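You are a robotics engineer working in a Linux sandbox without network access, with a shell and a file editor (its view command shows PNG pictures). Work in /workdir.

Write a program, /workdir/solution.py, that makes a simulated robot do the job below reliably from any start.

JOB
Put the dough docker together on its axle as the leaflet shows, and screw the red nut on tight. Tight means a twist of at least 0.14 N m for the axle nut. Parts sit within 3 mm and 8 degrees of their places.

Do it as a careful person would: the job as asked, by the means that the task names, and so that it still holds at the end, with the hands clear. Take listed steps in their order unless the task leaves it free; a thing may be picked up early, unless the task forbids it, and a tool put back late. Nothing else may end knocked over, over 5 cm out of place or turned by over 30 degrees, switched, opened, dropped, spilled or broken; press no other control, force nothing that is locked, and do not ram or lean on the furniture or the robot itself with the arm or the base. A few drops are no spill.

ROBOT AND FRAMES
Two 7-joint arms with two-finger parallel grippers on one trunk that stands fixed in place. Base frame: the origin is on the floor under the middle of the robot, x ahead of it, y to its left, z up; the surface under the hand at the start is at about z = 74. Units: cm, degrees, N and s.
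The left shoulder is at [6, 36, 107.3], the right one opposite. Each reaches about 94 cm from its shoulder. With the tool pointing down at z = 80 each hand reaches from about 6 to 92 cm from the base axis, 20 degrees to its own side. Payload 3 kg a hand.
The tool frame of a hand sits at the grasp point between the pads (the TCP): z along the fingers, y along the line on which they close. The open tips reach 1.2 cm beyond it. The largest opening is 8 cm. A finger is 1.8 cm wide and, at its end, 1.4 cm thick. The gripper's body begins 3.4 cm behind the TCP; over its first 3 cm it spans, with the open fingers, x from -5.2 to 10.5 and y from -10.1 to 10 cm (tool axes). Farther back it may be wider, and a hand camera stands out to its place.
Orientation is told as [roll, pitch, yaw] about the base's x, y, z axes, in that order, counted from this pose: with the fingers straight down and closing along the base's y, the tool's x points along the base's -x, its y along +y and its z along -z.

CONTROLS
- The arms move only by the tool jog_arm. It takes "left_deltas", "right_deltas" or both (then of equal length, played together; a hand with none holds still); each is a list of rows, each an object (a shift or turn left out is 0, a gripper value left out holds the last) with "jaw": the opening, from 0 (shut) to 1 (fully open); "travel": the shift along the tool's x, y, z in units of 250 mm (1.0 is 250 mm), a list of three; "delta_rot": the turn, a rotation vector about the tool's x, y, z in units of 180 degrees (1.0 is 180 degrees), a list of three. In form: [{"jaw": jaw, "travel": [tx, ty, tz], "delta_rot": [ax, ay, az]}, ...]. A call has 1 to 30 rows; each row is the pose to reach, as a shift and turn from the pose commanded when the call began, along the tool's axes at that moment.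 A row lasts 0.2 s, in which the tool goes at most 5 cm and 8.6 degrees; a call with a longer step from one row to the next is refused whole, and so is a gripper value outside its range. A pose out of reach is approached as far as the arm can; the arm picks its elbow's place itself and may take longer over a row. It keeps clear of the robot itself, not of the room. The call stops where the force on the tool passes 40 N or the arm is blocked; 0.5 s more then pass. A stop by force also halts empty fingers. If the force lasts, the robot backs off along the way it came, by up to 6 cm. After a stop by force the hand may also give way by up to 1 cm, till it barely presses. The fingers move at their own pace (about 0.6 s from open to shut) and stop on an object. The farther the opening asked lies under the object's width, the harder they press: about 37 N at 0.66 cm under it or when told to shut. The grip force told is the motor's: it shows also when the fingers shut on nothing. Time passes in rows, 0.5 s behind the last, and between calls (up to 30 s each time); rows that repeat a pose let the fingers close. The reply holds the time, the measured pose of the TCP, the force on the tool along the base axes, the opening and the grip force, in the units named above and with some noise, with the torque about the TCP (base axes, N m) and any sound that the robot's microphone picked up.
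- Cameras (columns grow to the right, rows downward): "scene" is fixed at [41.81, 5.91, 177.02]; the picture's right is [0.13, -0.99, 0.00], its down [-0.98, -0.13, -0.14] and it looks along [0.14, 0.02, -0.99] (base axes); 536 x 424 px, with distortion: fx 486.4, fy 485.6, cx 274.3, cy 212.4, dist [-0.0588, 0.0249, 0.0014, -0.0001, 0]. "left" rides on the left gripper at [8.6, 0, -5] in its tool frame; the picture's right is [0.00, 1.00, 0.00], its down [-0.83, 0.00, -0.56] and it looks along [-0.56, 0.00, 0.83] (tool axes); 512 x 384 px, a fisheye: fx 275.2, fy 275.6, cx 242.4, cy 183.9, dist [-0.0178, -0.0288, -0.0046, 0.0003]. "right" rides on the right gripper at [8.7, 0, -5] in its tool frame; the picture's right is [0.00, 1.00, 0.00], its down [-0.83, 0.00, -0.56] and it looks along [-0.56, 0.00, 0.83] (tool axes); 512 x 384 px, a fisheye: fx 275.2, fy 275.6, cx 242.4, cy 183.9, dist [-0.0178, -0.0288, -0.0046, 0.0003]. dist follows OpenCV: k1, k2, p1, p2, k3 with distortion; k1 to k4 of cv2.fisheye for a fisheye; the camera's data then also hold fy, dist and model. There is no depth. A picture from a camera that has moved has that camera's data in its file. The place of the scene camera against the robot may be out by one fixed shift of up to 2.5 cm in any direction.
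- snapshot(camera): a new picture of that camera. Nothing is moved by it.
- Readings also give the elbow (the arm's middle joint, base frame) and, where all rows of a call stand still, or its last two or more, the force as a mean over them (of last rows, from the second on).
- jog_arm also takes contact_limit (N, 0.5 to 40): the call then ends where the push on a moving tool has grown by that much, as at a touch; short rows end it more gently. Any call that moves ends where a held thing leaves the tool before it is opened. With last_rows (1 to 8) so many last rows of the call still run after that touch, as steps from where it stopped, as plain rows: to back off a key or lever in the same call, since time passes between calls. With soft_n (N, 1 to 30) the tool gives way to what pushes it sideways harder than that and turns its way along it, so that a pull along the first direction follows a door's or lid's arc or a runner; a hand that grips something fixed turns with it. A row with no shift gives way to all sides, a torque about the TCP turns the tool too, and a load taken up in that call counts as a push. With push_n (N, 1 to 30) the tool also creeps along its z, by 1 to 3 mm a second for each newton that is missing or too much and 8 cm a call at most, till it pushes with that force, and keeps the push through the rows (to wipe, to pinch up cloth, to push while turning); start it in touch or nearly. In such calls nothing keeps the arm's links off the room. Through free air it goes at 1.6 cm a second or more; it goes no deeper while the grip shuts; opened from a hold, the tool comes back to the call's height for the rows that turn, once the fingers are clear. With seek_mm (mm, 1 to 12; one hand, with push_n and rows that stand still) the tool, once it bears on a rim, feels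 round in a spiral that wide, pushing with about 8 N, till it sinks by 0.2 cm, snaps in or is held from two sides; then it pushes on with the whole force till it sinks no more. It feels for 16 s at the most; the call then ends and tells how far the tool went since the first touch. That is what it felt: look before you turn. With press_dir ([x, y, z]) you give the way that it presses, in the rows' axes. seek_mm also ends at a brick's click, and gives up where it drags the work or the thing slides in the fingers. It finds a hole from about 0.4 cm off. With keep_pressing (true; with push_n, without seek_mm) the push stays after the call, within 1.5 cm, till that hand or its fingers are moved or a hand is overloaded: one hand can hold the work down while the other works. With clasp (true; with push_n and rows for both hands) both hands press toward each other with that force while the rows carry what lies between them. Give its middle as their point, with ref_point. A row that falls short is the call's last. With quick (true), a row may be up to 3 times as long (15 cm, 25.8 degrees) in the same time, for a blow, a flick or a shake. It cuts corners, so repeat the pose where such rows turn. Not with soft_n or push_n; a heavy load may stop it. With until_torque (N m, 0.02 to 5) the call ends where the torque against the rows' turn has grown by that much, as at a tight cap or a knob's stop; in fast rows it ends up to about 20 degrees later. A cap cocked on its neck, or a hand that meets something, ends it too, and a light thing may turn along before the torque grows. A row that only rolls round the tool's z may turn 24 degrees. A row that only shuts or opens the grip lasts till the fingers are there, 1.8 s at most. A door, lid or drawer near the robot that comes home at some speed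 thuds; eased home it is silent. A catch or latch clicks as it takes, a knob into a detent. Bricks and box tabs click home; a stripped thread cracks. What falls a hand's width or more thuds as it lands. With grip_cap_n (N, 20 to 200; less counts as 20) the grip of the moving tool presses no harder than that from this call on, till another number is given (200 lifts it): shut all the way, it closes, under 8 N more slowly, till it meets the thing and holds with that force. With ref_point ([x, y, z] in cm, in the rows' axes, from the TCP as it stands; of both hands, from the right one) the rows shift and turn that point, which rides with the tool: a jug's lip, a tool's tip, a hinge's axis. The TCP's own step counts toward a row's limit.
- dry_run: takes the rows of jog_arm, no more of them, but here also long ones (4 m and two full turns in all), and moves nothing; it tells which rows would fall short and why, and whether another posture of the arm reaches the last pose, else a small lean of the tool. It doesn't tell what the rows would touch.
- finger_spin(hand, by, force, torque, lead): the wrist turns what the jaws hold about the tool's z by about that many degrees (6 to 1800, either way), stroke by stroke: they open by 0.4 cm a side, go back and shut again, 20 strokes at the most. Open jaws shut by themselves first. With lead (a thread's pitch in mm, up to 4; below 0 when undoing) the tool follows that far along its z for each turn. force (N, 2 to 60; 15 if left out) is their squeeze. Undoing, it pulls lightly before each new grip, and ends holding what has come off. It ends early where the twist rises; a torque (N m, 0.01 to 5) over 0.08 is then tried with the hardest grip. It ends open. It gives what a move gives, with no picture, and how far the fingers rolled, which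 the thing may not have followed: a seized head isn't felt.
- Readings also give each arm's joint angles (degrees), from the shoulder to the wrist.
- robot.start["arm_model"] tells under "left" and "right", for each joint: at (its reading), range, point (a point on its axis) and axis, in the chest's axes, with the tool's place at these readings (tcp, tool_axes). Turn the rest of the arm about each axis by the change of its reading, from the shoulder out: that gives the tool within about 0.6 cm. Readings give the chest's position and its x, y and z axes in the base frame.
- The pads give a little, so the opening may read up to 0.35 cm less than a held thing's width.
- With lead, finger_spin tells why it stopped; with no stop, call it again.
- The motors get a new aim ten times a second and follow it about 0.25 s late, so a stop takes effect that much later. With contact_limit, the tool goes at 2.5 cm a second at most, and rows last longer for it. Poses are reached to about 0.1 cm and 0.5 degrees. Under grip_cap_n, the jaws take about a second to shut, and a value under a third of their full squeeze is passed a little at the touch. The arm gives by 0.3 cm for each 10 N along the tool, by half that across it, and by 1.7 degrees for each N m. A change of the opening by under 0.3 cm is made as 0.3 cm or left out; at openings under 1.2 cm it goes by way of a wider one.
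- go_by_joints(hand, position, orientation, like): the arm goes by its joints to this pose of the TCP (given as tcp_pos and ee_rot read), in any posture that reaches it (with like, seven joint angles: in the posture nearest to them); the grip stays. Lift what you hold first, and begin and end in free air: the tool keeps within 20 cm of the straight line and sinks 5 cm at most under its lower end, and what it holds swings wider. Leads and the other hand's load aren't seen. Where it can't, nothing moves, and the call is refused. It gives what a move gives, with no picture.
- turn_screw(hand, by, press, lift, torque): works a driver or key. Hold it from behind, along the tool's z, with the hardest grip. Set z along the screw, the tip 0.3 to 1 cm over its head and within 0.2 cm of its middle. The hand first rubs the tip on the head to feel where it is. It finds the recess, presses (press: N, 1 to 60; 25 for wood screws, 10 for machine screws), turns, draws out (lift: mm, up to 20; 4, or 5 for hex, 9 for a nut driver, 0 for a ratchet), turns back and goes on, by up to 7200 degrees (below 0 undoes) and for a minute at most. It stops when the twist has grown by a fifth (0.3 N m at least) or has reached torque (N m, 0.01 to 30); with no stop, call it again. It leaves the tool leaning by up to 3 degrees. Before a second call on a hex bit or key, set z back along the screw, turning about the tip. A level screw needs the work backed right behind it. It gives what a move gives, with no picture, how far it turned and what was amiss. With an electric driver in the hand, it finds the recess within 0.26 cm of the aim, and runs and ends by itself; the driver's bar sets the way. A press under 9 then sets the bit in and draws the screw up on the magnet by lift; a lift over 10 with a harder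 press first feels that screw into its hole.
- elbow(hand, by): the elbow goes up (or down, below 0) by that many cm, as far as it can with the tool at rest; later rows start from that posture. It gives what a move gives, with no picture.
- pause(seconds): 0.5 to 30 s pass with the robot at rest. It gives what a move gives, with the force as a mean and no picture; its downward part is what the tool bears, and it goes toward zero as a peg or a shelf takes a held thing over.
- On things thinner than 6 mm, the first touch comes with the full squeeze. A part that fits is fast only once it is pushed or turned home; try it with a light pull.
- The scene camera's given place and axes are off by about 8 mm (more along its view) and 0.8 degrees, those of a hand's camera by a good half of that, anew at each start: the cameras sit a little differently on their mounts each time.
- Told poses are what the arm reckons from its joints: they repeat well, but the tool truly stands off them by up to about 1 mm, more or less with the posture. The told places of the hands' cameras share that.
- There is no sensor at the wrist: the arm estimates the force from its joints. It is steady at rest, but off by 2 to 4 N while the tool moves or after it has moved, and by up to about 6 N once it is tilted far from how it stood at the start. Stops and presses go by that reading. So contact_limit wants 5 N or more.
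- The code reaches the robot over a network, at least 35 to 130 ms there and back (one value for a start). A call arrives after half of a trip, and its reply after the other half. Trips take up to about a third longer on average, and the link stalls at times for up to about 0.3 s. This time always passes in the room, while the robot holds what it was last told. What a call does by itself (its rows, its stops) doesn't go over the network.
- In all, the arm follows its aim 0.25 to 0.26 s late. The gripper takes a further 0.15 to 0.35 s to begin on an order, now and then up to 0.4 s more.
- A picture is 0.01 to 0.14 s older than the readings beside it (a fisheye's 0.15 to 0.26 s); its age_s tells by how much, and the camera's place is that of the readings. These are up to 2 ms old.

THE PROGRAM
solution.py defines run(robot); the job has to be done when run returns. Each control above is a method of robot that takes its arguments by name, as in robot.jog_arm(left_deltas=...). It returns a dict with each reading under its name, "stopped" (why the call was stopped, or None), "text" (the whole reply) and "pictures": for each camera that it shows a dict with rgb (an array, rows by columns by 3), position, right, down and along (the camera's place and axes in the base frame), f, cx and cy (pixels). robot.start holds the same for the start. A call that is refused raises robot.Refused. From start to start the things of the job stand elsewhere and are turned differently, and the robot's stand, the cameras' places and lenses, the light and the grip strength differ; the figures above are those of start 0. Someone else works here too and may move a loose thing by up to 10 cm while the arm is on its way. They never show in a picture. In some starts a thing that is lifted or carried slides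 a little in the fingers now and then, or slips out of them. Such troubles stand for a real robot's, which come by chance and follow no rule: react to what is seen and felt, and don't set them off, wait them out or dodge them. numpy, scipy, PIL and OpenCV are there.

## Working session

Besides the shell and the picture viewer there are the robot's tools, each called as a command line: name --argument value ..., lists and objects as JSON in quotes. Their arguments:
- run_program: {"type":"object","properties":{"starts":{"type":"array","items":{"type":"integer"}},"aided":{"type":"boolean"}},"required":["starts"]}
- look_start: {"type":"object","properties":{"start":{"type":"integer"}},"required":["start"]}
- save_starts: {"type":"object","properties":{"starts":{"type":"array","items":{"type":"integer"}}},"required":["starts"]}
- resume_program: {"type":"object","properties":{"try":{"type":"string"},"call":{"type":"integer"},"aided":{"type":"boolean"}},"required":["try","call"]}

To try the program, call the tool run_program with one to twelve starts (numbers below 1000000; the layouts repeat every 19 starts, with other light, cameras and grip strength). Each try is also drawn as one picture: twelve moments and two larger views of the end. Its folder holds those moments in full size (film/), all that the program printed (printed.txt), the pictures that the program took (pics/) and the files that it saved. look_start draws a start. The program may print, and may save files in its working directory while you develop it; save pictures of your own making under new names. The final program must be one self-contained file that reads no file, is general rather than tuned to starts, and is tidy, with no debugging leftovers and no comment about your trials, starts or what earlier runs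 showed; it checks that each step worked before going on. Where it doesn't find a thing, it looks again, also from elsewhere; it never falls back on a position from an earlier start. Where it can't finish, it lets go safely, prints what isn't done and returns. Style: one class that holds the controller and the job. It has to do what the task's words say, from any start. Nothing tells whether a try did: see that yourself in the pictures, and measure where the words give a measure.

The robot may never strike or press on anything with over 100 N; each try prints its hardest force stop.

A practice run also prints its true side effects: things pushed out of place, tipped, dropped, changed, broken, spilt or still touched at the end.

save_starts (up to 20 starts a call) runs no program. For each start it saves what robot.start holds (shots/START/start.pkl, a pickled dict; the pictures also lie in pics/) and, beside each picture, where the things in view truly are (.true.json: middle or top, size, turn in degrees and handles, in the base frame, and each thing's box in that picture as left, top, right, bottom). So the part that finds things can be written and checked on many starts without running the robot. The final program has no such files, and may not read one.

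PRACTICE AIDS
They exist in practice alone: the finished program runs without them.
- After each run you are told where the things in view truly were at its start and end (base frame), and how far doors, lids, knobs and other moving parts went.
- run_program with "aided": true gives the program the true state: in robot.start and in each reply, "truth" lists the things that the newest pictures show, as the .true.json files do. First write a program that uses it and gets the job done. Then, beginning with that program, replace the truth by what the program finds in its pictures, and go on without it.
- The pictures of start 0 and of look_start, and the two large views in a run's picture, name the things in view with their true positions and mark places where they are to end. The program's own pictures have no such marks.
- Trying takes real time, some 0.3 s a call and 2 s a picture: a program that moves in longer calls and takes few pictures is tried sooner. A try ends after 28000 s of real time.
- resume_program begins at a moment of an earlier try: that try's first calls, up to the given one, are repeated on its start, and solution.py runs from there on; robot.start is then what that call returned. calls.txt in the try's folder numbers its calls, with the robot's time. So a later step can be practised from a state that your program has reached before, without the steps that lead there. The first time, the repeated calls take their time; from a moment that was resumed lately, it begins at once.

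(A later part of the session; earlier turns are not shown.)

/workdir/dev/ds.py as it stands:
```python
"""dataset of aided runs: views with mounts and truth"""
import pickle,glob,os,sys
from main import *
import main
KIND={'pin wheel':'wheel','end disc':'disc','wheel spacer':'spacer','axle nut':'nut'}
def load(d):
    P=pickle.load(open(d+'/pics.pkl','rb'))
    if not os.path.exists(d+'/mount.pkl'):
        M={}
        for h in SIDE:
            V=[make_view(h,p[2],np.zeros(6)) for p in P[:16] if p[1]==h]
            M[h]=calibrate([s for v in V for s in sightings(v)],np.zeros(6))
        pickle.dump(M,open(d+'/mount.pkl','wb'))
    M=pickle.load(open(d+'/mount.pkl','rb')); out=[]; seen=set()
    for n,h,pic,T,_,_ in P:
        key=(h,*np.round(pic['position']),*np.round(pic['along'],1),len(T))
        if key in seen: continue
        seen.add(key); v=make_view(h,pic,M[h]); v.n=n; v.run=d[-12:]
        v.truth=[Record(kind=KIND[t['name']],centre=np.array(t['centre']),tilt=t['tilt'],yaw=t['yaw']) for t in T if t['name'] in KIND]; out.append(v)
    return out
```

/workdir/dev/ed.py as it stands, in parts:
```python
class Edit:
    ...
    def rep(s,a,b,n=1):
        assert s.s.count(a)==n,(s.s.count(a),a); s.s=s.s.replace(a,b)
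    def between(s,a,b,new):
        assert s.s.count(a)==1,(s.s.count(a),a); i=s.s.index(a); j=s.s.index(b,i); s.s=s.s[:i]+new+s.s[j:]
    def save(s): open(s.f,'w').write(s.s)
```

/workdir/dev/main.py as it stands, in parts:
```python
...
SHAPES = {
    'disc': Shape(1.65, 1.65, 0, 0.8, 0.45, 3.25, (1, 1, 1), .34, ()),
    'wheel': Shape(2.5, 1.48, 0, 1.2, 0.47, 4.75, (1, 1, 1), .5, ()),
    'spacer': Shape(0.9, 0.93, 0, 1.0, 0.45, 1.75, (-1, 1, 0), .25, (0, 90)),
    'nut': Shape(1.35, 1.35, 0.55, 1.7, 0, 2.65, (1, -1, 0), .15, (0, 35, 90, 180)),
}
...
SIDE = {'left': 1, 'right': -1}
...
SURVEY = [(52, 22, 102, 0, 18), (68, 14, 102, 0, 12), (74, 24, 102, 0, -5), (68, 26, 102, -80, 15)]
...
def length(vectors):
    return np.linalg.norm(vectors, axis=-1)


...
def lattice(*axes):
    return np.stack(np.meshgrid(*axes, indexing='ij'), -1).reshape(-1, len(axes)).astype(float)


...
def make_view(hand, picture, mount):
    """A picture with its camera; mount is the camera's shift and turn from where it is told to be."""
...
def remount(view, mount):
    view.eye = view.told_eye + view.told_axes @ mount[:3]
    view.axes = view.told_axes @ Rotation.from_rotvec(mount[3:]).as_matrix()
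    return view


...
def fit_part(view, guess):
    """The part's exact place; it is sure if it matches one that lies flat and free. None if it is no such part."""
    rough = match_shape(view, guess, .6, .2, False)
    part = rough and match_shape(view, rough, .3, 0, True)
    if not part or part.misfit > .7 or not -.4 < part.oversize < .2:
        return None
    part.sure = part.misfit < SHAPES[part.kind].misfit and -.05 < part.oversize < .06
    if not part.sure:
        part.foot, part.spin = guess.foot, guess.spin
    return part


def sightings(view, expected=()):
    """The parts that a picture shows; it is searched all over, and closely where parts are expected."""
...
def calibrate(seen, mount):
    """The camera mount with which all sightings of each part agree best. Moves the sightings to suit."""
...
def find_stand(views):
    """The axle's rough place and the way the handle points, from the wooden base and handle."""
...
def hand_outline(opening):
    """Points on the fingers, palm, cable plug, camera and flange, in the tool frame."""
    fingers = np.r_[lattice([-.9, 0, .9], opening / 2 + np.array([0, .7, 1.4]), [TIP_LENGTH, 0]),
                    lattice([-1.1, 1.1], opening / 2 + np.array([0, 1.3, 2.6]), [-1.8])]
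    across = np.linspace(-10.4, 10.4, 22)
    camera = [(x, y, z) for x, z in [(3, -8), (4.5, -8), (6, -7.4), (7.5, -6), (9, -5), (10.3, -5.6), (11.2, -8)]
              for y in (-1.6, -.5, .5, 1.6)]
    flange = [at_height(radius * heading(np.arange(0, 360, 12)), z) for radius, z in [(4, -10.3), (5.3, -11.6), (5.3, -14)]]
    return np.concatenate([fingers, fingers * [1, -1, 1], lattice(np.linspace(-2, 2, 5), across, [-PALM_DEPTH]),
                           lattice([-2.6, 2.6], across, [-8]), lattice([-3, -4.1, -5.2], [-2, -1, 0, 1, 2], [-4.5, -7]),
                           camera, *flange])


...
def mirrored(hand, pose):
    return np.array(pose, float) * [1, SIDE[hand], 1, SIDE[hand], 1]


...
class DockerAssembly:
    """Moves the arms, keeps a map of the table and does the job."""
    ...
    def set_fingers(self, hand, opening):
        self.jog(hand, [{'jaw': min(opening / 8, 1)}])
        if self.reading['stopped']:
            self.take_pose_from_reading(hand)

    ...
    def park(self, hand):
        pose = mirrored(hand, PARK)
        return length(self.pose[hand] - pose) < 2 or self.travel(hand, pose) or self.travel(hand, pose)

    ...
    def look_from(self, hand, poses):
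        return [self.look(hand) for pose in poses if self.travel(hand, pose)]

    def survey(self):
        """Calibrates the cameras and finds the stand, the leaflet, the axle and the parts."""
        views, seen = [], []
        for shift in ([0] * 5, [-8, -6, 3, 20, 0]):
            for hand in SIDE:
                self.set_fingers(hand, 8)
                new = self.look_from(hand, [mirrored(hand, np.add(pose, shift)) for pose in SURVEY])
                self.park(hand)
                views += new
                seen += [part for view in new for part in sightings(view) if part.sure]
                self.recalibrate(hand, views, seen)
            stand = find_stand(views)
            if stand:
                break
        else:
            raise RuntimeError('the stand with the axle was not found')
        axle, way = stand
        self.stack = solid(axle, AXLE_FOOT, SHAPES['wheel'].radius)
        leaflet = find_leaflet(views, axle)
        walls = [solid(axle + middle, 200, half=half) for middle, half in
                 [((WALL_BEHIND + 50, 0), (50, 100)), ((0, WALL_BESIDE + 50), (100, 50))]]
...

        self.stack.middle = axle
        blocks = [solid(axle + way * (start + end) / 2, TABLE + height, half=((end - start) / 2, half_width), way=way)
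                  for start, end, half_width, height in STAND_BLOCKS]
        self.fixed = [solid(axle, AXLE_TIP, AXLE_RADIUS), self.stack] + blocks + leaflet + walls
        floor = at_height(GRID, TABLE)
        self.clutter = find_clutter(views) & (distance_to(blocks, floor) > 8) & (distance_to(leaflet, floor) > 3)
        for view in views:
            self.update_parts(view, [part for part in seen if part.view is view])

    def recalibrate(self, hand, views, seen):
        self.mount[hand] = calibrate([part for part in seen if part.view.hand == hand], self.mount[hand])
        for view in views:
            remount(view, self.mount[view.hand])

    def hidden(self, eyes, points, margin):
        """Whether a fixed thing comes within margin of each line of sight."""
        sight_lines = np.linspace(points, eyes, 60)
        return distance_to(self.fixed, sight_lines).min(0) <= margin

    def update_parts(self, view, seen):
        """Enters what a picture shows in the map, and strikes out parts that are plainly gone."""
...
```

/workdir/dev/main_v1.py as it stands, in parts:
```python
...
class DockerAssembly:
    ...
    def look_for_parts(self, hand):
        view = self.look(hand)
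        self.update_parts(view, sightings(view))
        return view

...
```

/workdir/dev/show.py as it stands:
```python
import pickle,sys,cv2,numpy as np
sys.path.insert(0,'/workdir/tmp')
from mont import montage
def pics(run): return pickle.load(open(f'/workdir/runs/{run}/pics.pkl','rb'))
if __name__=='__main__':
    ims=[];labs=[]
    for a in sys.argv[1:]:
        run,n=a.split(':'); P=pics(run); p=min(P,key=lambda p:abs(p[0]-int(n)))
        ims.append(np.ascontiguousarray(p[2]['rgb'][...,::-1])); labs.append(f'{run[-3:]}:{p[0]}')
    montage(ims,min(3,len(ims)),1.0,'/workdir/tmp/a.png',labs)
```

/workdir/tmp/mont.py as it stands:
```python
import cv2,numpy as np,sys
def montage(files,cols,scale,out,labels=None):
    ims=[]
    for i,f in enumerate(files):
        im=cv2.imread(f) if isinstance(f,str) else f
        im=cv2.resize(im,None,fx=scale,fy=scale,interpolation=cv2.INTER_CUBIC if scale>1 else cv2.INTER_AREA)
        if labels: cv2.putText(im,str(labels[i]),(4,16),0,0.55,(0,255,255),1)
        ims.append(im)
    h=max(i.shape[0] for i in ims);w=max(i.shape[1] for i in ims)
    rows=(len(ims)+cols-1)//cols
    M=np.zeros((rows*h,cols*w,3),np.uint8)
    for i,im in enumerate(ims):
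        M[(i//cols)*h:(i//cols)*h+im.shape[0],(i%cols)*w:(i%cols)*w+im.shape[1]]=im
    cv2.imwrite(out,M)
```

```bash
cd /workdir && cat > dev/lg.py <<'E'
import sys,glob
for a in sys.argv[1:]:
    run,lo,hi=a.split(':'); r,s=run.split('_'); print('--',a)
    for l in open(f'/workdir/runs/{r}_start{s}/log.txt'):
        w=l.split()
        if w and w[0].isdigit() and int(lo)<=int(w[0])<=int(hi) and not any(k in l for k in('= holds','< approach','> approach')) and '= plan' not in l or ('= plan' in l and '-p' in sys.argv[0]): print(' '.join(w)[:210])
E
python dev/lg.py 024_102:165:260 024_108:250:300 024_111:610:660 024_112:300:320 024_111:285:430 024_102:505:530
```

```text
-- 024_102:165:260
165 214.0 = lower left 86.60 15 -> 0.00
166 215.2 ! jog_arm left pos [63.15 6.00 86.62] w 4.78 {'heard': 'thud'}
166 215.2 < thread_on True
169 217.2 = top_score left disc -> 1.00
169 217.2 > add_part wheel
178 226.0 > pick <wheel [67.99 24.15 74. ] left [ 67.99 24.15 75.45 -12.53 0. ] rel=0 sure=True lean=0,0 direct=True cost=0.0>
181 232.9 = lower left 75.45 -> 0.00
183 235.6 < pick False
186 238.1 > search wheel 1
231 295.8 > pick <wheel [ 62.31 -17.29 74. ] right [ 62.31 -17.29 75.45 64.12 0. ] rel=0 sure=True lean=0,0 direct=True cost=0.1>
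234 302.6 = lower right 75.45 -> 0.00
236 305.3 < pick True
242 313.0 > thread_on right wheel
244 314.1 HELD pin wheel centre-tcp [ 0.08 -0.02 -0.8 ] tilt 1 w 4.70
246 319.3 = lower right 86.60 15 -> 0.00
247 320.4 < thread_on True
250 322.5 = top_score right wheel -> 0.96
250 322.5 > add_part spacer
260 333.0 > pick <spacer [ 75.98 -11.98 74. ] right [ 75.98 -11.98 75.45 30. 0. ] rel=0 sure=True lean=0,0 direct=True cost=0.0>
-- 024_108:250:300
252 330.5 = top_score left spacer -> 1.00
252 330.5 > add_part wheel
262 340.4 > pick <wheel [47.27 7.8 74. ] left [ 47.27 7.8 75.45 -47.79 0. ] rel=0 sure=True lean=0,0 direct=True cost=0.0>
265 347.2 = lower left 75.45 -> 0.00
267 350.0 < pick False
276 358.1 > pick <wheel [64.72 22.09 74. ] left [ 64.72 22.09 75.45 -36.58 0. ] rel=0 sure=True lean=0,0 direct=True cost=0.0>
279 365.0 = lower left 75.45 -> 0.00
281 367.6 < pick True
288 377.1 > thread_on left wheel
290 378.1 HELD pin wheel centre-tcp [-0.11 -0.09 -0.8 ] tilt 0 w 4.73
292 383.2 = lower left 86.60 15 -> 0.00
293 384.4 < thread_on True
296 386.4 = top_score left wheel -> 0.94
296 386.4 > add_part spacer
-- 024_111:610:660
612 830.7 = lower right 75.64 -> 0.00
627 845.5 > pick <wheel [ 71.37 -22.97 74. ] right [ 71.37 -22.97 75.45 120.11 0. ] rel=0 sure=True lean=0,0 direct=True cost=0.3>
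630 852.3 = lower right 75.45 -> 0.00
632 854.9 < pick False
645 872.5 > pick <wheel [ 65.23 -28.69 74. ] right [ 65.23 -28.69 75.45 -86.9 0. ] rel=0 sure=True lean=0,0 direct=True cost=0.4>
648 879.4 = lower right 75.45 -> 0.00
650 882.1 < pick True
657 892.0 > thread_on right wheel
659 893.1 HELD pin wheel centre-tcp [ 0.01 0.01 -0.8 ] tilt 1 w 4.73
-- 024_112:300:320
300 382.8 = lower left 75.45 -> 0.00
302 385.6 < pick True
308 393.8 > thread_on left wheel
310 394.9 HELD pin wheel centre-tcp [ 0.01 -0.07 -0.8 ] tilt 1 w 4.73
311 397.7 ! jog_arm left row 7 (left hand): the force on the tool changed by as much as was asked pos [63.41 5.98 89.48] w 4.73 {}
311 397.7 = lower left 86.60 15 -> 2.88
312 402.4 ! jog_arm left row 6 (left hand): it sank and bears again, or is held from two sides pos [63.31 5.96 85.94] w 4.73 {'the left tool went since the first touch': [-0.11, 0.05, -3.5]}
313 403.2 = feel_for_axle left -> 3.54
314 404.6 = lower left 86.60 15 -> 0.00
315 405.7 < thread_on True
318 407.8 = top_score left wheel -> 0.95
318 407.8 > add_part spacer
-- 024_111:285:430
288 374.5 > pick <spacer [73.48 -4.97 74. ] right [ 73.48 -4.97 75.45 160. 0. ] rel=0 sure=True lean=0,0 direct=True cost=0.3>
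290 380.9 = lower right 75.45 -> 0.00
292 383.1 < pick True
293 384.5 ! jog_arm right row 3 (right hand): the held thing left the tool pos [73.56 -5.11 93.97] w 0.00 {'heard': 'thud'}
293 384.5 > regain right spacer
303 400.8 = lower right 90.00 -> 0.00
308 405.0 = top_score right spacer -> 0.00
316 412.8 = top_score right spacer -> 0.01
316 412.8 < regain False
319 414.7 > search spacer 1
344 447.1 > examine <spacer [ 62.65 -21.35 74. ] right [ 62.65 -21.35 75.45 90. 0. ] rel=0 sure=True lean=0,0 direct=True cost=1.4>
367 474.0 < examine <spacer [ 62.67 -21.32 74. ] right [ 62.67 -21.32 75.45 90. 0. ] rel=0 sure=True lean=0.0,250.0 direct=True cost=2.0>
367 474.0 > pick <spacer [ 62.67 -21.32 74. ] right [ 62.67 -21.32 75.45 90. 0. ] rel=0 sure=True lean=0.0,250.0 direct=True cost=2.0>
376 489.3 = lower right 75.45 -> 0.00
378 491.5 < pick True
385 501.1 > thread_on right spacer
387 502.1 HELD wheel spacer centre-tcp [-0.19 0.01 -0.9 ] tilt 0 w 1.73
389 507.3 = lower right 86.60 15 -> 0.00
390 508.3 < thread_on True
393 510.4 = top_score right spacer -> 1.00
393 510.4 > add_part wheel
409 530.6 > pick <wheel [74.65 25.82 74. ] left [ 74.65 25.82 75.45 -31.94 0. ] rel=0 sure=True lean=0,0 direct=True cost=0.0>
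412 537.5 = lower left 75.45 -> 0.00
414 540.6 < pick True
419 547.1 > thread_on left wheel
421 548.2 HELD pin wheel centre-tcp [-0.34 -0.05 -0.8 ] tilt 1 w 4.73
423 553.4 = lower left 86.60 15 -> 0.54
424 560.1 ! jog_arm left row 6 (left hand): it sank and bears again, or is held from two sides pos [63.57 1.10 86.33] w 4.73 {'the left tool went since the first touch': [0.0, 0.15, -0.81]}
425 560.9 = feel_for_axle left -> 0.81
426 561.9 = lower left 86.60 15 -> 0.00
427 562.9 < thread_on True
430 564.9 = top_score left wheel -> 0.98
430 564.9 > add_part spacer
-- 024_102:505:530
505 668.0 > pick <wheel [91.28 24.35 74. ] left [ 90.6 25.11 75.74 -48.3 -30. ] rel=-30 sure=True lean=0,0 direct=False cost=9.6>
508 675.0 = lower left 75.74 -> 0.00
510 678.3 < pick True
510 678.3 > set_down left -30
518 694.2 ! jog_arm left row 9 (left hand): the force on the tool changed by as much as was asked pos [71.18 24.02 76.71] w 1.16 {}
518 694.2 = lower left 75.74 -> 0.97
529 704.4 > pick <wheel [73.82 22.77 74. ] left [ 73.82 22.77 75.45 -88.34 0. ] rel=0 sure=True lean=0,0 direct=True cost=0.2>
```

```bash
cd /workdir && cat > dev/rd.py <<'E'
import sys,pickle,numpy as np
for a in sys.argv[1:]:
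    run,lo,hi=a.split(':'); r,s=run.split('_'); print('--',a)
    for n,name,h,kw,r in pickle.load(open(f'/workdir/runs/{r}_start{s}/readings.pkl','rb')):
        if int(lo)<=n<=int(hi) and f'{h}_tcp_pos' in r:
            T=[t for t in r.get('truth') or [] if t['name'] in ('pin wheel','end disc','wheel spacer','axle nut')]
            t=min(T,key=lambda t:np.linalg.norm(np.subtract(t['centre'],r[f'{h}_tcp_pos']))) if T and name=='snapshot' else None
            print(n,r['time'],name,h,r[f'{h}_tcp_pos'],r[f'{h}_ee_rot'],'F',r[f'{h}_force'],'w',r[f'{h}_grip_width'],'g',r[f'{h}_grip_force'],(r['stopped'] or '')[:70],r.get('heard') or '',(t['name'],t['centre'],t['tilt']) if t else '')
E
python dev/rd.py 024_102:177:186 024_108:261:270 024_111:626:635 024_111:421:427 024_102:508:521
```

```text
-- 024_102:177:186
177 226.0 pause right [52.93, -35.02, 112.01] [0.0, 0.0, 0.1] F [0.7, -0.3, 0.4] w 7.99 g 0.0   
179 227.4 jog_arm left [68.06, 24.21, 83.51] [0.2, -0.1, -12.6] F [1.2, -0.3, -0.3] w 6.26 g 0.1   
180 230.3 jog_arm left [68.0, 24.24, 77.53] [0.2, -0.2, -12.5] F [1.6, -0.4, -0.9] w 6.26 g 0.0   
181 232.9 jog_arm left [68.03, 24.24, 75.54] [0.2, -0.1, -12.6] F [0.8, 0.6, -0.2] w 6.26 g 0.0   
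182 234.5 jog_arm left [68.04, 24.24, 75.55] [0.2, -0.2, -12.6] F [0.8, 0.4, -0.2] w 0.0 g 31.4   
183 235.6 jog_arm left [67.93, 24.16, 83.59] [0.2, -0.2, -12.6] F [2.0, 0.5, -0.6] w 0.0 g 30.9   
184 237.0 jog_arm left [67.97, 24.16, 83.49] [0.2, -0.1, -12.6] F [2.1, 0.8, -0.9] w 6.24 g 0.1   
185 238.1 pause right [52.93, -35.01, 112.01] [0.0, 0.0, 0.1] F [0.0, -1.0, -0.3] w 7.99 g 0.0   
-- 024_108:261:270
261 340.4 pause right [52.93, -35.02, 112.0] [0.0, -0.1, -0.2] F [-0.4, -0.3, 0.4] w 4.75 g 0.0   
263 341.7 jog_arm left [47.32, 7.82, 83.49] [0.1, 0.1, -47.8] F [-1.2, -0.3, -1.4] w 6.22 g 0.1   
264 344.7 jog_arm left [47.28, 7.79, 77.51] [0.2, 0.1, -47.8] F [-0.7, 0.2, -0.7] w 6.22 g 0.0   
265 347.2 jog_arm left [47.29, 7.82, 75.49] [0.2, 0.1, -47.8] F [-1.1, 0.6, -0.6] w 6.22 g 0.1   
266 349.0 jog_arm left [47.28, 7.83, 75.5] [0.2, 0.1, -47.8] F [-1.1, 0.5, -0.5] w 0.0 g 16.7   
267 350.0 jog_arm left [47.32, 7.81, 83.47] [-0.1, 0.0, -47.9] F [-2.2, 0.2, -1.7] w 0.0 g 16.7   
268 351.4 jog_arm left [47.3, 7.79, 83.47] [-0.1, 0.1, -47.8] F [-2.4, 0.1, -1.6] w 6.23 g 0.0   
269 352.4 pause right [52.94, -35.03, 112.0] [0.0, -0.1, -0.2] F [0.4, -0.7, 0.8] w 4.75 g 0.1   
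-- 024_111:626:635
626 845.5 pause right [71.41, -23.04, 83.48] [-0.1, 0.1, 120.1] F [-0.8, 1.6, 1.4] w 6.22 g 0.0   
628 846.8 jog_arm right [71.41, -23.04, 83.48] [-0.1, 0.1, 120.1] F [-0.8, 1.4, 1.6] w 6.22 g 0.0   
629 849.8 jog_arm right [71.43, -23.04, 77.42] [-0.1, 0.1, 120.1] F [-0.6, 1.0, 3.1] w 6.22 g 0.0   
630 852.3 jog_arm right [71.37, -23.03, 75.51] [-0.1, 0.1, 120.1] F [-1.0, 1.2, 3.1] w 6.22 g 0.0   
631 853.7 jog_arm right [71.37, -23.03, 75.49] [-0.1, 0.1, 120.1] F [-1.0, 1.4, 3.2] w 0.0 g 19.4   
632 854.9 jog_arm right [71.38, -23.04, 83.5] [0.1, 0.0, 120.1] F [-0.6, 1.5, 1.4] w 0.0 g 19.2   
633 856.2 jog_arm right [71.4, -23.04, 83.5] [0.1, 0.0, 120.1] F [-0.6, 1.7, 1.1] w 6.22 g 0.0   
634 857.3 pause right [71.4, -23.04, 83.5] [0.1, 0.0, 120.1] F [-0.6, 1.6, 1.0] w 6.22 g 0.1   
-- 024_111:421:427
422 550.8 jog_arm left [63.46, 0.97, 88.75] [-0.1, 0.0, -0.3] F [1.5, 0.7, 3.3] w 4.73 g 25.6   
423 553.4 jog_arm left [63.56, 0.97, 87.14] [0.0, -0.2, -0.2] F [0.3, 1.7, 9.4] w 4.73 g 26.0   
424 560.1 jog_arm left [63.57, 1.1, 86.33] [0.0, 0.1, -0.3] F [-0.5, -0.3, -0.1] w 4.73 g 25.7 stopped in row 6 (left hand): it sank and bears again, or is held from  
425 560.9 jog_arm left [63.46, 1.03, 86.33] [0.1, 0.0, -0.2] F [0.6, -0.5, -1.4] w 4.73 g 25.3   
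426 561.9 jog_arm left [63.46, 1.02, 86.62] [0.0, 0.0, -0.2] F [0.5, 0.0, -2.6] w 4.73 g 25.5   
427 562.9 jog_arm left [63.47, 1.02, 86.64] [0.0, 0.0, 0.3] F [0.6, 0.6, 0.5] w 6.22 g 0.0   
-- 024_102:508:521
508 675.0 jog_arm left [90.56, 25.17, 75.89] [0.0, -30.1, -48.0] F [1.3, -0.8, -2.1] w 6.26 g 0.1   
509 677.3 jog_arm left [90.82, 25.33, 76.69] [0.8, -30.5, -48.2] F [2.6, 1.9, 8.0] w 1.16 g 42.2   
510 678.3 jog_arm left [90.53, 25.14, 83.7] [0.2, -29.9, -48.1] F [1.3, 0.0, -3.3] w 1.16 g 42.0   
511 680.0 jog_arm left [90.58, 25.13, 88.3] [0.3, -30.1, -48.1] F [1.5, -0.8, -1.7] w 1.16 g 41.7   
512 682.5 jog_arm left [68.86, 15.64, 88.35] [0.3, -0.2, -47.9] F [1.1, -0.5, -1.7] w 1.16 g 42.1   
513 685.1 jog_arm left [68.78, 15.57, 88.31] [0.5, 0.0, -89.5] F [1.7, 0.9, -1.0] w 1.16 g 41.6   
514 686.2 go_by_joints left [68.82, 15.61, 88.18] [0.0, 0.2, -90.0] F [1.1, 0.8, -0.5] w 1.16 g 41.7   
515 687.2 jog_arm left [68.73, 15.57, 83.79] [0.0, 0.2, -90.1] F [1.7, 0.9, -1.7] w 1.16 g 42.2   
516 688.9 jog_arm left [71.21, 23.99, 83.72] [0.0, -30.3, -90.2] F [1.3, 0.1, -2.0] w 1.16 g 42.2   
517 691.9 jog_arm left [71.14, 23.93, 77.74] [0.0, -30.3, -90.2] F [1.5, 0.9, -1.9] w 1.16 g 42.2   
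518 694.2 jog_arm left [71.18, 24.02, 76.71] [0.0, -30.3, -90.2] F [1.4, 0.8, -1.2] w 1.16 g 41.6 stopped in row 9 (left hand): the force on the tool changed by as much  
519 695.4 jog_arm left [71.14, 23.92, 76.69] [0.0, -30.3, -90.2] F [1.4, 0.9, -1.3] w 2.67 g 0.1   
520 696.5 jog_arm left [71.15, 23.94, 87.66] [0.0, -30.2, -90.1] F [1.1, 0.5, -1.9] w 2.67 g 0.0   
521 698.1 jog_arm left [71.21, 24.03, 87.76] [0.1, 0.1, -89.7] F [1.5, -0.7, -0.5] w 2.67 g 0.1   
```

```bash
cd /workdir && python dev/show.py 024_102:178 024_108:262 024_111:627 024_102:186 024_108:270 024_111:635; python - <<'E'
import pickle,numpy as np
for s,ns in ((102,(178,186)),(108,(262,270)),(111,(627,635))):
    for p in pickle.load(open(f'/workdir/runs/024_start{s}/pics.pkl','rb')):
        if p[0] in ns: print(s,p[0],[t['centre'] for t in p[3] if t['name']=='pin wheel'])
E
```

```text
102 178 [[62.4, -17.3, 74.6], [91.3, 24.4, 74.6], [68.1, 24.2, 74.6], [69.3, 14.5, 74.6], [76.5, 0.2, 74.6]]
102 186 [[62.4, -17.3, 74.6], [91.3, 24.4, 74.6], [75.1, 22.6, 74.6], [69.3, 14.5, 74.6], [76.5, 0.2, 74.6]]
108 262 [[49.0, -20.4, 74.6], [64.6, 22.1, 74.6], [47.1, 7.8, 74.6], [63.3, 6.0, 78.0], [51.0, -0.7, 74.6]]
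108 270 [[49.0, -20.4, 74.6], [64.6, 22.1, 74.6], [39.5, 3.3, 74.6], [63.3, 6.0, 78.0], [51.0, -0.7, 74.6]]
111 627 [[63.3, 0.9, 78.0], [63.3, 1.0, 84.5], [63.3, 0.9, 80.2], [71.4, -23.0, 74.6], [63.3, 0.9, 82.3]]
111 635 [[63.3, 0.9, 78.0], [63.3, 1.0, 84.5], [63.3, 0.9, 80.2], [65.2, -28.6, 74.6], [63.3, 0.9, 82.3]]Traceback (most recent call last):
  File "/workdir/dev/show.py", line 8, in <module>
    run,n=a.split(':'); P=pics(run); p=min(P,key=lambda p:abs(p[0]-int(n)))
                          ~~~~^^^^^
  File "/workdir/dev/show.py", line 4, in pics
    def pics(run): return pickle.load(open(f'/workdir/runs/{run}/pics.pkl','rb'))
                                      ~~~~^^^^^^^^^^^^^^^^^^^^^^^^^^^^^^^^^^^^^^
FileNotFoundError: [Errno 2] No such file or directory: '/workdir/runs/024_102/pics.pkl'
```

View /workdir/tmp/a.png

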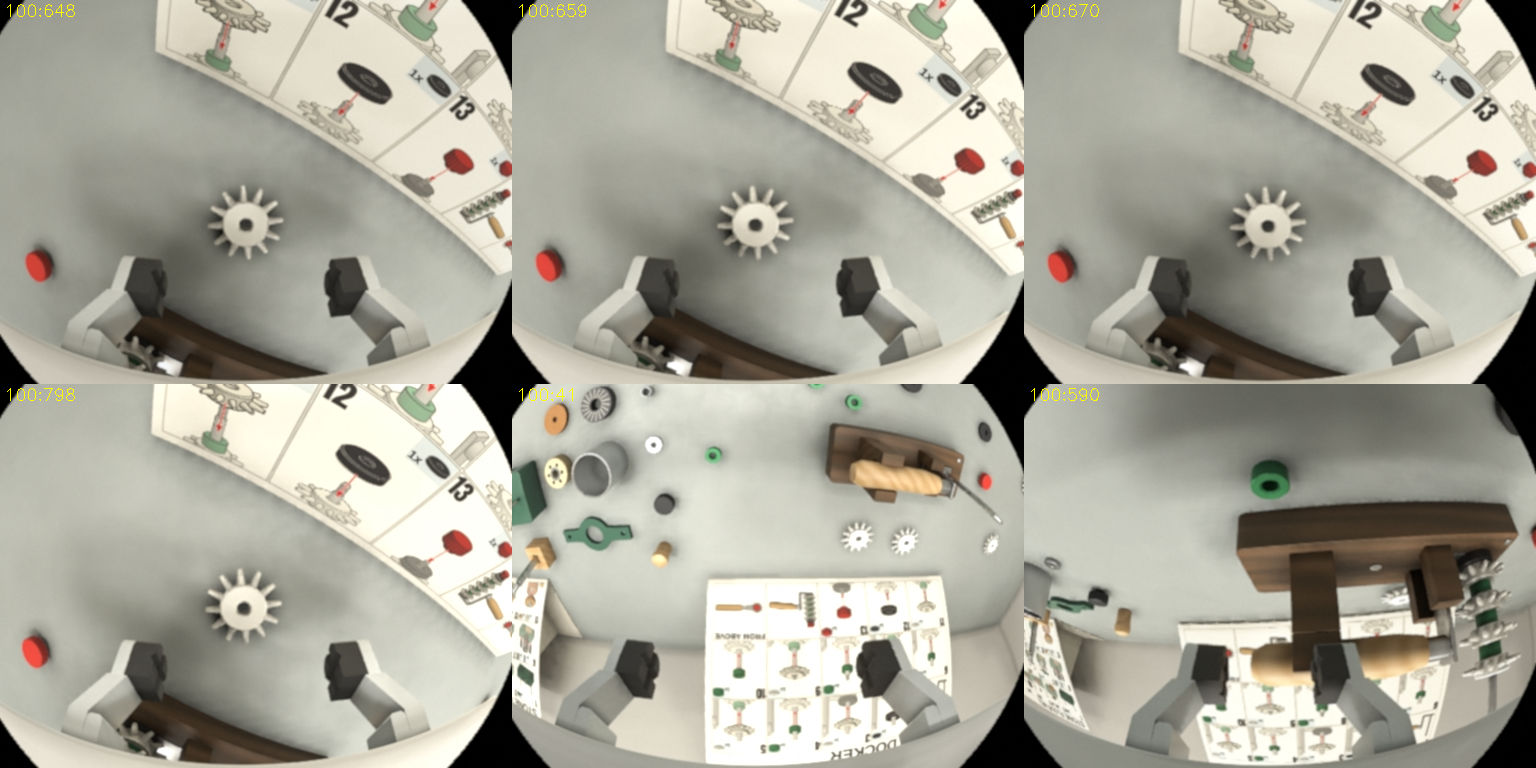

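```bash
cd /workdir && export OMP_NUM_THREADS=1 OPENBLAS_NUM_THREADS=1 && cp dev/main.py dev/main_v3.py && python - <<'E'
import sys; sys.path.insert(0,'dev'); from ed import Edit; e=Edit()
e.rep("""    part.sure = part.misfit < SHAPES[part.kind].misfit and -.05 < part.oversize < .06
""","""    part.sharp = part.misfit < SHAPES[part.kind].misfit
    part.sure = part.sharp and -.05 < part.oversize < .06
""")
e.rep("not -.4 < part.oversize < .2:","not -.4 < part.oversize < .3:")
e.rep("lattice([-2.6, 2.6], across, [-8]), lattice(","lattice([-2.6, 2.6], across, [-6, -8, -10]), lattice(")
e.between("        views, seen = [], []\n","            stand = find_stand(views)\n","""        views = []
        for shift in ([0] * 5, [-8, -6, 3, 20, 0]):
            for hand in SIDE:
                self.set_fingers(hand, 8)
                views += self.look_from(hand, [mirrored(hand, np.add(pose, shift)) for pose in SURVEY])
                self.park(hand)
                self.recalibrate(hand, views)
""")
e.rep("""                views += new
                seen += [part for view in new for part in sightings(view) if part.sure]
                self.recalibrate(hand, views, seen)
""","""                views += new
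                self.recalibrate(hand, views)
""")
e.rep("self.update_parts(view, [part for part in seen if part.view is view])","self.update_parts(view, sightings(view))")
e.between("    def recalibrate(self","    def hidden(self","""    def recalibrate(self, hand, views):
        \"\"\"The parts' sizes can only be judged with a mount that is about right, so it takes two rounds.\"\"\"
        own = [view for view in views if view.hand == hand]
        for sized in (False, True):
            seen = [part for view in own for part in sightings(view) if (part.sure if sized else part.sharp)]
            self.mount[hand] = calibrate(seen, self.mount[hand])
            for view in own:
                remount(view, self.mount[hand])

""")
e.save()
E
cat dev/ed.py; grep -n "def recalibrate" -B12 -A14 dev/main.py; grep -n "def survey" -A22 dev/main.py
```

```text
class Edit:
    def __init__(s,f='/workdir/dev/main.py'): s.f=f; s.s=open(f).read()
    def rep(s,a,b,n=1):
        assert s.s.count(a)==n,(s.s.count(a),a); s.s=s.s.replace(a,b)
    def between(s,a,b,new):
        assert s.s.count(a)==1,(s.s.count(a),a); i=s.s.index(a); j=s.s.index(b,i); s.s=s.s[:i]+new+s.s[j:]
    def save(s): open(s.f,'w').write(s.s)
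627-        if not self.axle:
628-            raise RuntimeError('no hand can get over the axle')
629-
630-        self.stack.middle = axle
631-        blocks = [solid(axle + way * (start + end) / 2, TABLE + height, half=((end - start) / 2, half_width), way=way)
632-                  for start, end, half_width, height in STAND_BLOCKS]
633-        self.fixed = [solid(axle, AXLE_TIP, AXLE_RADIUS), self.stack] + blocks + leaflet + walls
634-        floor = at_height(GRID, TABLE)
635-        self.clutter = find_clutter(views) & (distance_to(blocks, floor) > 8) & (distance_to(leaflet, floor) > 3)
636-        for view in views:
637-            self.update_parts(view, sightings(view))
638-
639:    def recalibrate(self, hand, views):
640-        """The parts' sizes can only be judged with a mount that is about right, so it takes two rounds."""
641-        own = [view for view in views if view.hand == hand]
642-        for sized in (False, True):
643-            seen = [part for view in own for part in sightings(view) if (part.sure if sized else part.sharp)]
644-            self.mount[hand] = calibrate(seen, self.mount[hand])
645-            for view in own:
646-                remount(view, self.mount[hand])
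647-
648-    def hidden(self, eyes, points, margin):
649-        """Whether a fixed thing comes within margin of each line of sight."""
650-        sight_lines = np.linspace(points, eyes, 60)
651-        return distance_to(self.fixed, sight_lines).min(0) <= margin
652-
653-    def update_parts(self, view, seen):
597:    def survey(self):
598-        """Calibrates the cameras and finds the stand, the leaflet, the axle and the parts."""
599-        views = []
600-        for shift in ([0] * 5, [-8, -6, 3, 20, 0]):
601-            for hand in SIDE:
602-                self.set_fingers(hand, 8)
603-                views += self.look_from(hand, [mirrored(hand, np.add(pose, shift)) for pose in SURVEY])
604-                self.park(hand)
605-                self.recalibrate(hand, views)
606-            stand = find_stand(views)
607-            if stand:
608-                break
609-        else:
610-            raise RuntimeError('the stand with the axle was not found')
611-        axle, way = stand
612-        self.stack = solid(axle, AXLE_FOOT, SHAPES['wheel'].radius)
613-        leaflet = find_leaflet(views, axle)
614-        walls = [solid(axle + middle, 200, half=half) for middle, half in
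615-                 [((WALL_BEHIND + 50, 0), (50, 100)), ((0, WALL_BESIDE + 50), (100, 50))]]
616-        self.fixed = [solid(axle, AXLE_TIP, 1)] + leaflet + walls
617-
618-        for hand in SIDE:
619-            over_axle = np.array([np.r_[axle, AXLE_TIP + 4, SIDE[hand] * yaw, 0] for yaw in (0, -45, -90, -180)])
```

```bash
cd /workdir/dev && export OMP_NUM_THREADS=1 OPENBLAS_NUM_THREADS=1 && cat > t29.py <<'E'
from ds import *
from multiprocessing import Pool
np.set_printoptions(precision=2,suppress=True,linewidth=200)
class Fake:
    start=pickle.load(open('../shots/0/start.pkl','rb'))
def job(d):
    cv2.setNumThreads(1)
    P=pickle.load(open(d+'/pics.pkl','rb')); j=DockerAssembly(Fake())
    n=int([l for l in open(d+'/log.txt') if ' axle {' in l][0].split()[0])
    V=[]
    for p in P:
        if p[0]<=n: v=make_view(p[1],p[2],np.zeros(6)); v.truth=p[3]; V.append(v)
    for h in SIDE: j.recalibrate(h,V[:8]); j.recalibrate(h,V)
    pickle.dump(j.mount,open(d+'/mount.pkl','wb'))
    kit=[];real=[];err=[]
    for v in V:
        for p in sightings(v):
            T=[t for t in v.truth if KIND.get(t['name'])==p.kind and length(np.array(t['centre'][:2])-p.foot[:2])<1]
            if T and p.sure: err.append(length(np.array(T[0]['centre'][:2])-p.foot[:2]))
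            if p.kind=='disc' and T: real.append((p.misfit,p.oversize,p.sure))
            if not T and p.sharp: kit.append((p.kind,p.misfit,p.oversize,p.sure,*p.foot[:2],length(p.foot-v.eye)))
    return d[-12:],j.mount,kit,real,err
if __name__=='__main__':
    D=sorted(glob.glob('../runs/024*')+glob.glob('../runs/023*'))
    for d,m,kit,real,err in Pool(2).imap(job,D):
        print(d,m['left'][:3],m['right'][:3],'n',len(err),'err',np.percentile(err,[50,100]),'real discs sure',np.mean([r[2] for r in real]).round(2),'| other:',[(k[0][0],*np.round(k[1:],2).tolist()) for k in kit if -.13<k[2]<.1])
E
time python t29.py
```

```text
023_start114 [-0.12 -0.12 -0.1 ] [-0.11  0.44  0.  ] n 107 err [0.09 0.22] real discs sure 0.94 | other: [('d', 0.27, -0.12, 0.0, 70.4, -35.8, 35.63)]
023_start115 [-0.19 -0.1   0.45] [-0.05 -0.25  1.26] n 90 err [0.16 0.27] real discs sure 1.0 | other: [('d', 0.19, -0.11, 0.0, 70.2, -36.0, 34.15)]
023_start116 [ 0.   -0.47 -1.52] [-0.02 -0.39  0.31] n 78 err [0.09 0.18] real discs sure 1.0 | other: []
023_start117 [-0.46 -0.33  0.1 ] [ 0.49 -0.7  -0.27] n 86 err [0.09 0.2 ] real discs sure 0.8 | other: []
023_start118 [ 0.3  -0.23 -0.08] [-0.1   0.06 -1.  ] n 89 err [0.08 0.18] real discs sure 0.85 | other: []
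023_start119 [ 0.35  0.24 -0.34] [ 0.48  0.36 -0.56] n 89 err [0.16 0.35] real discs sure 1.0 | other: []
023_start120 [-0.21 -0.55  0.21] [ 0.05 -0.17  0.03] n 96 err [0.08 0.2 ] real discs sure 0.89 | other: [('d', 0.27, -0.1, 0.0, 70.4, -35.8, 35.29)]
023_start121 [-0.32  0.24  0.11] [0.62 0.13 0.79] n 89 err [0.1  0.26] real discs sure 0.92 | other: []
024_start100 [ 0.01  0.01 -0.32] [-0.09  0.25  0.12] n 84 err [0.11 0.25] real discs sure 1.0 | other: []
024_start102 [ 0.1  -0.55  0.04] [-0.35 -0.06  1.52] n 97 err [0.07 0.17] real discs sure 1.0 | other: []
024_start107 [ 0.32 -0.64  0.96] [-0.05 -0.21 -0.21] n 89 err [0.06 0.19] real discs sure 0.89 | other: []
024_start108 [-0.16  0.06 -0.  ] [-0.22  0.48  0.4 ] n 87 err [0.08 0.17] real discs sure 0.95 | other: []
024_start111 [-0.53 -0.54  0.01] [-0.4  -0.1  -0.43] n 85 err [0.13 0.28] real discs sure 0.86 | other: []
024_start112 [ 0.15 -0.28  0.04] [0.38 0.02 0.2 ] n 79 err [0.11 0.22] real discs sure 0.89 | other: []
/024_start95 [-0.07  0.06  0.9 ] [0.03 0.03 0.18] n 104 err [0.13 0.3 ] real discs sure 0.94 | other: [('d', 0.21, -0.11, 0.0, 70.2, -35.8, 35.19)]
/024_start96 [ 0.03  0.27 -0.61] [-0.03 -0.07  1.75] n 92 err [0.13 0.31] real discs sure 1.0 | other: [('d', 0.32, -0.09, 0.0, 70.4, -35.8, 33.7)]
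real	7m17.239s
user	11m54.455s
sys	0m15.144s
```

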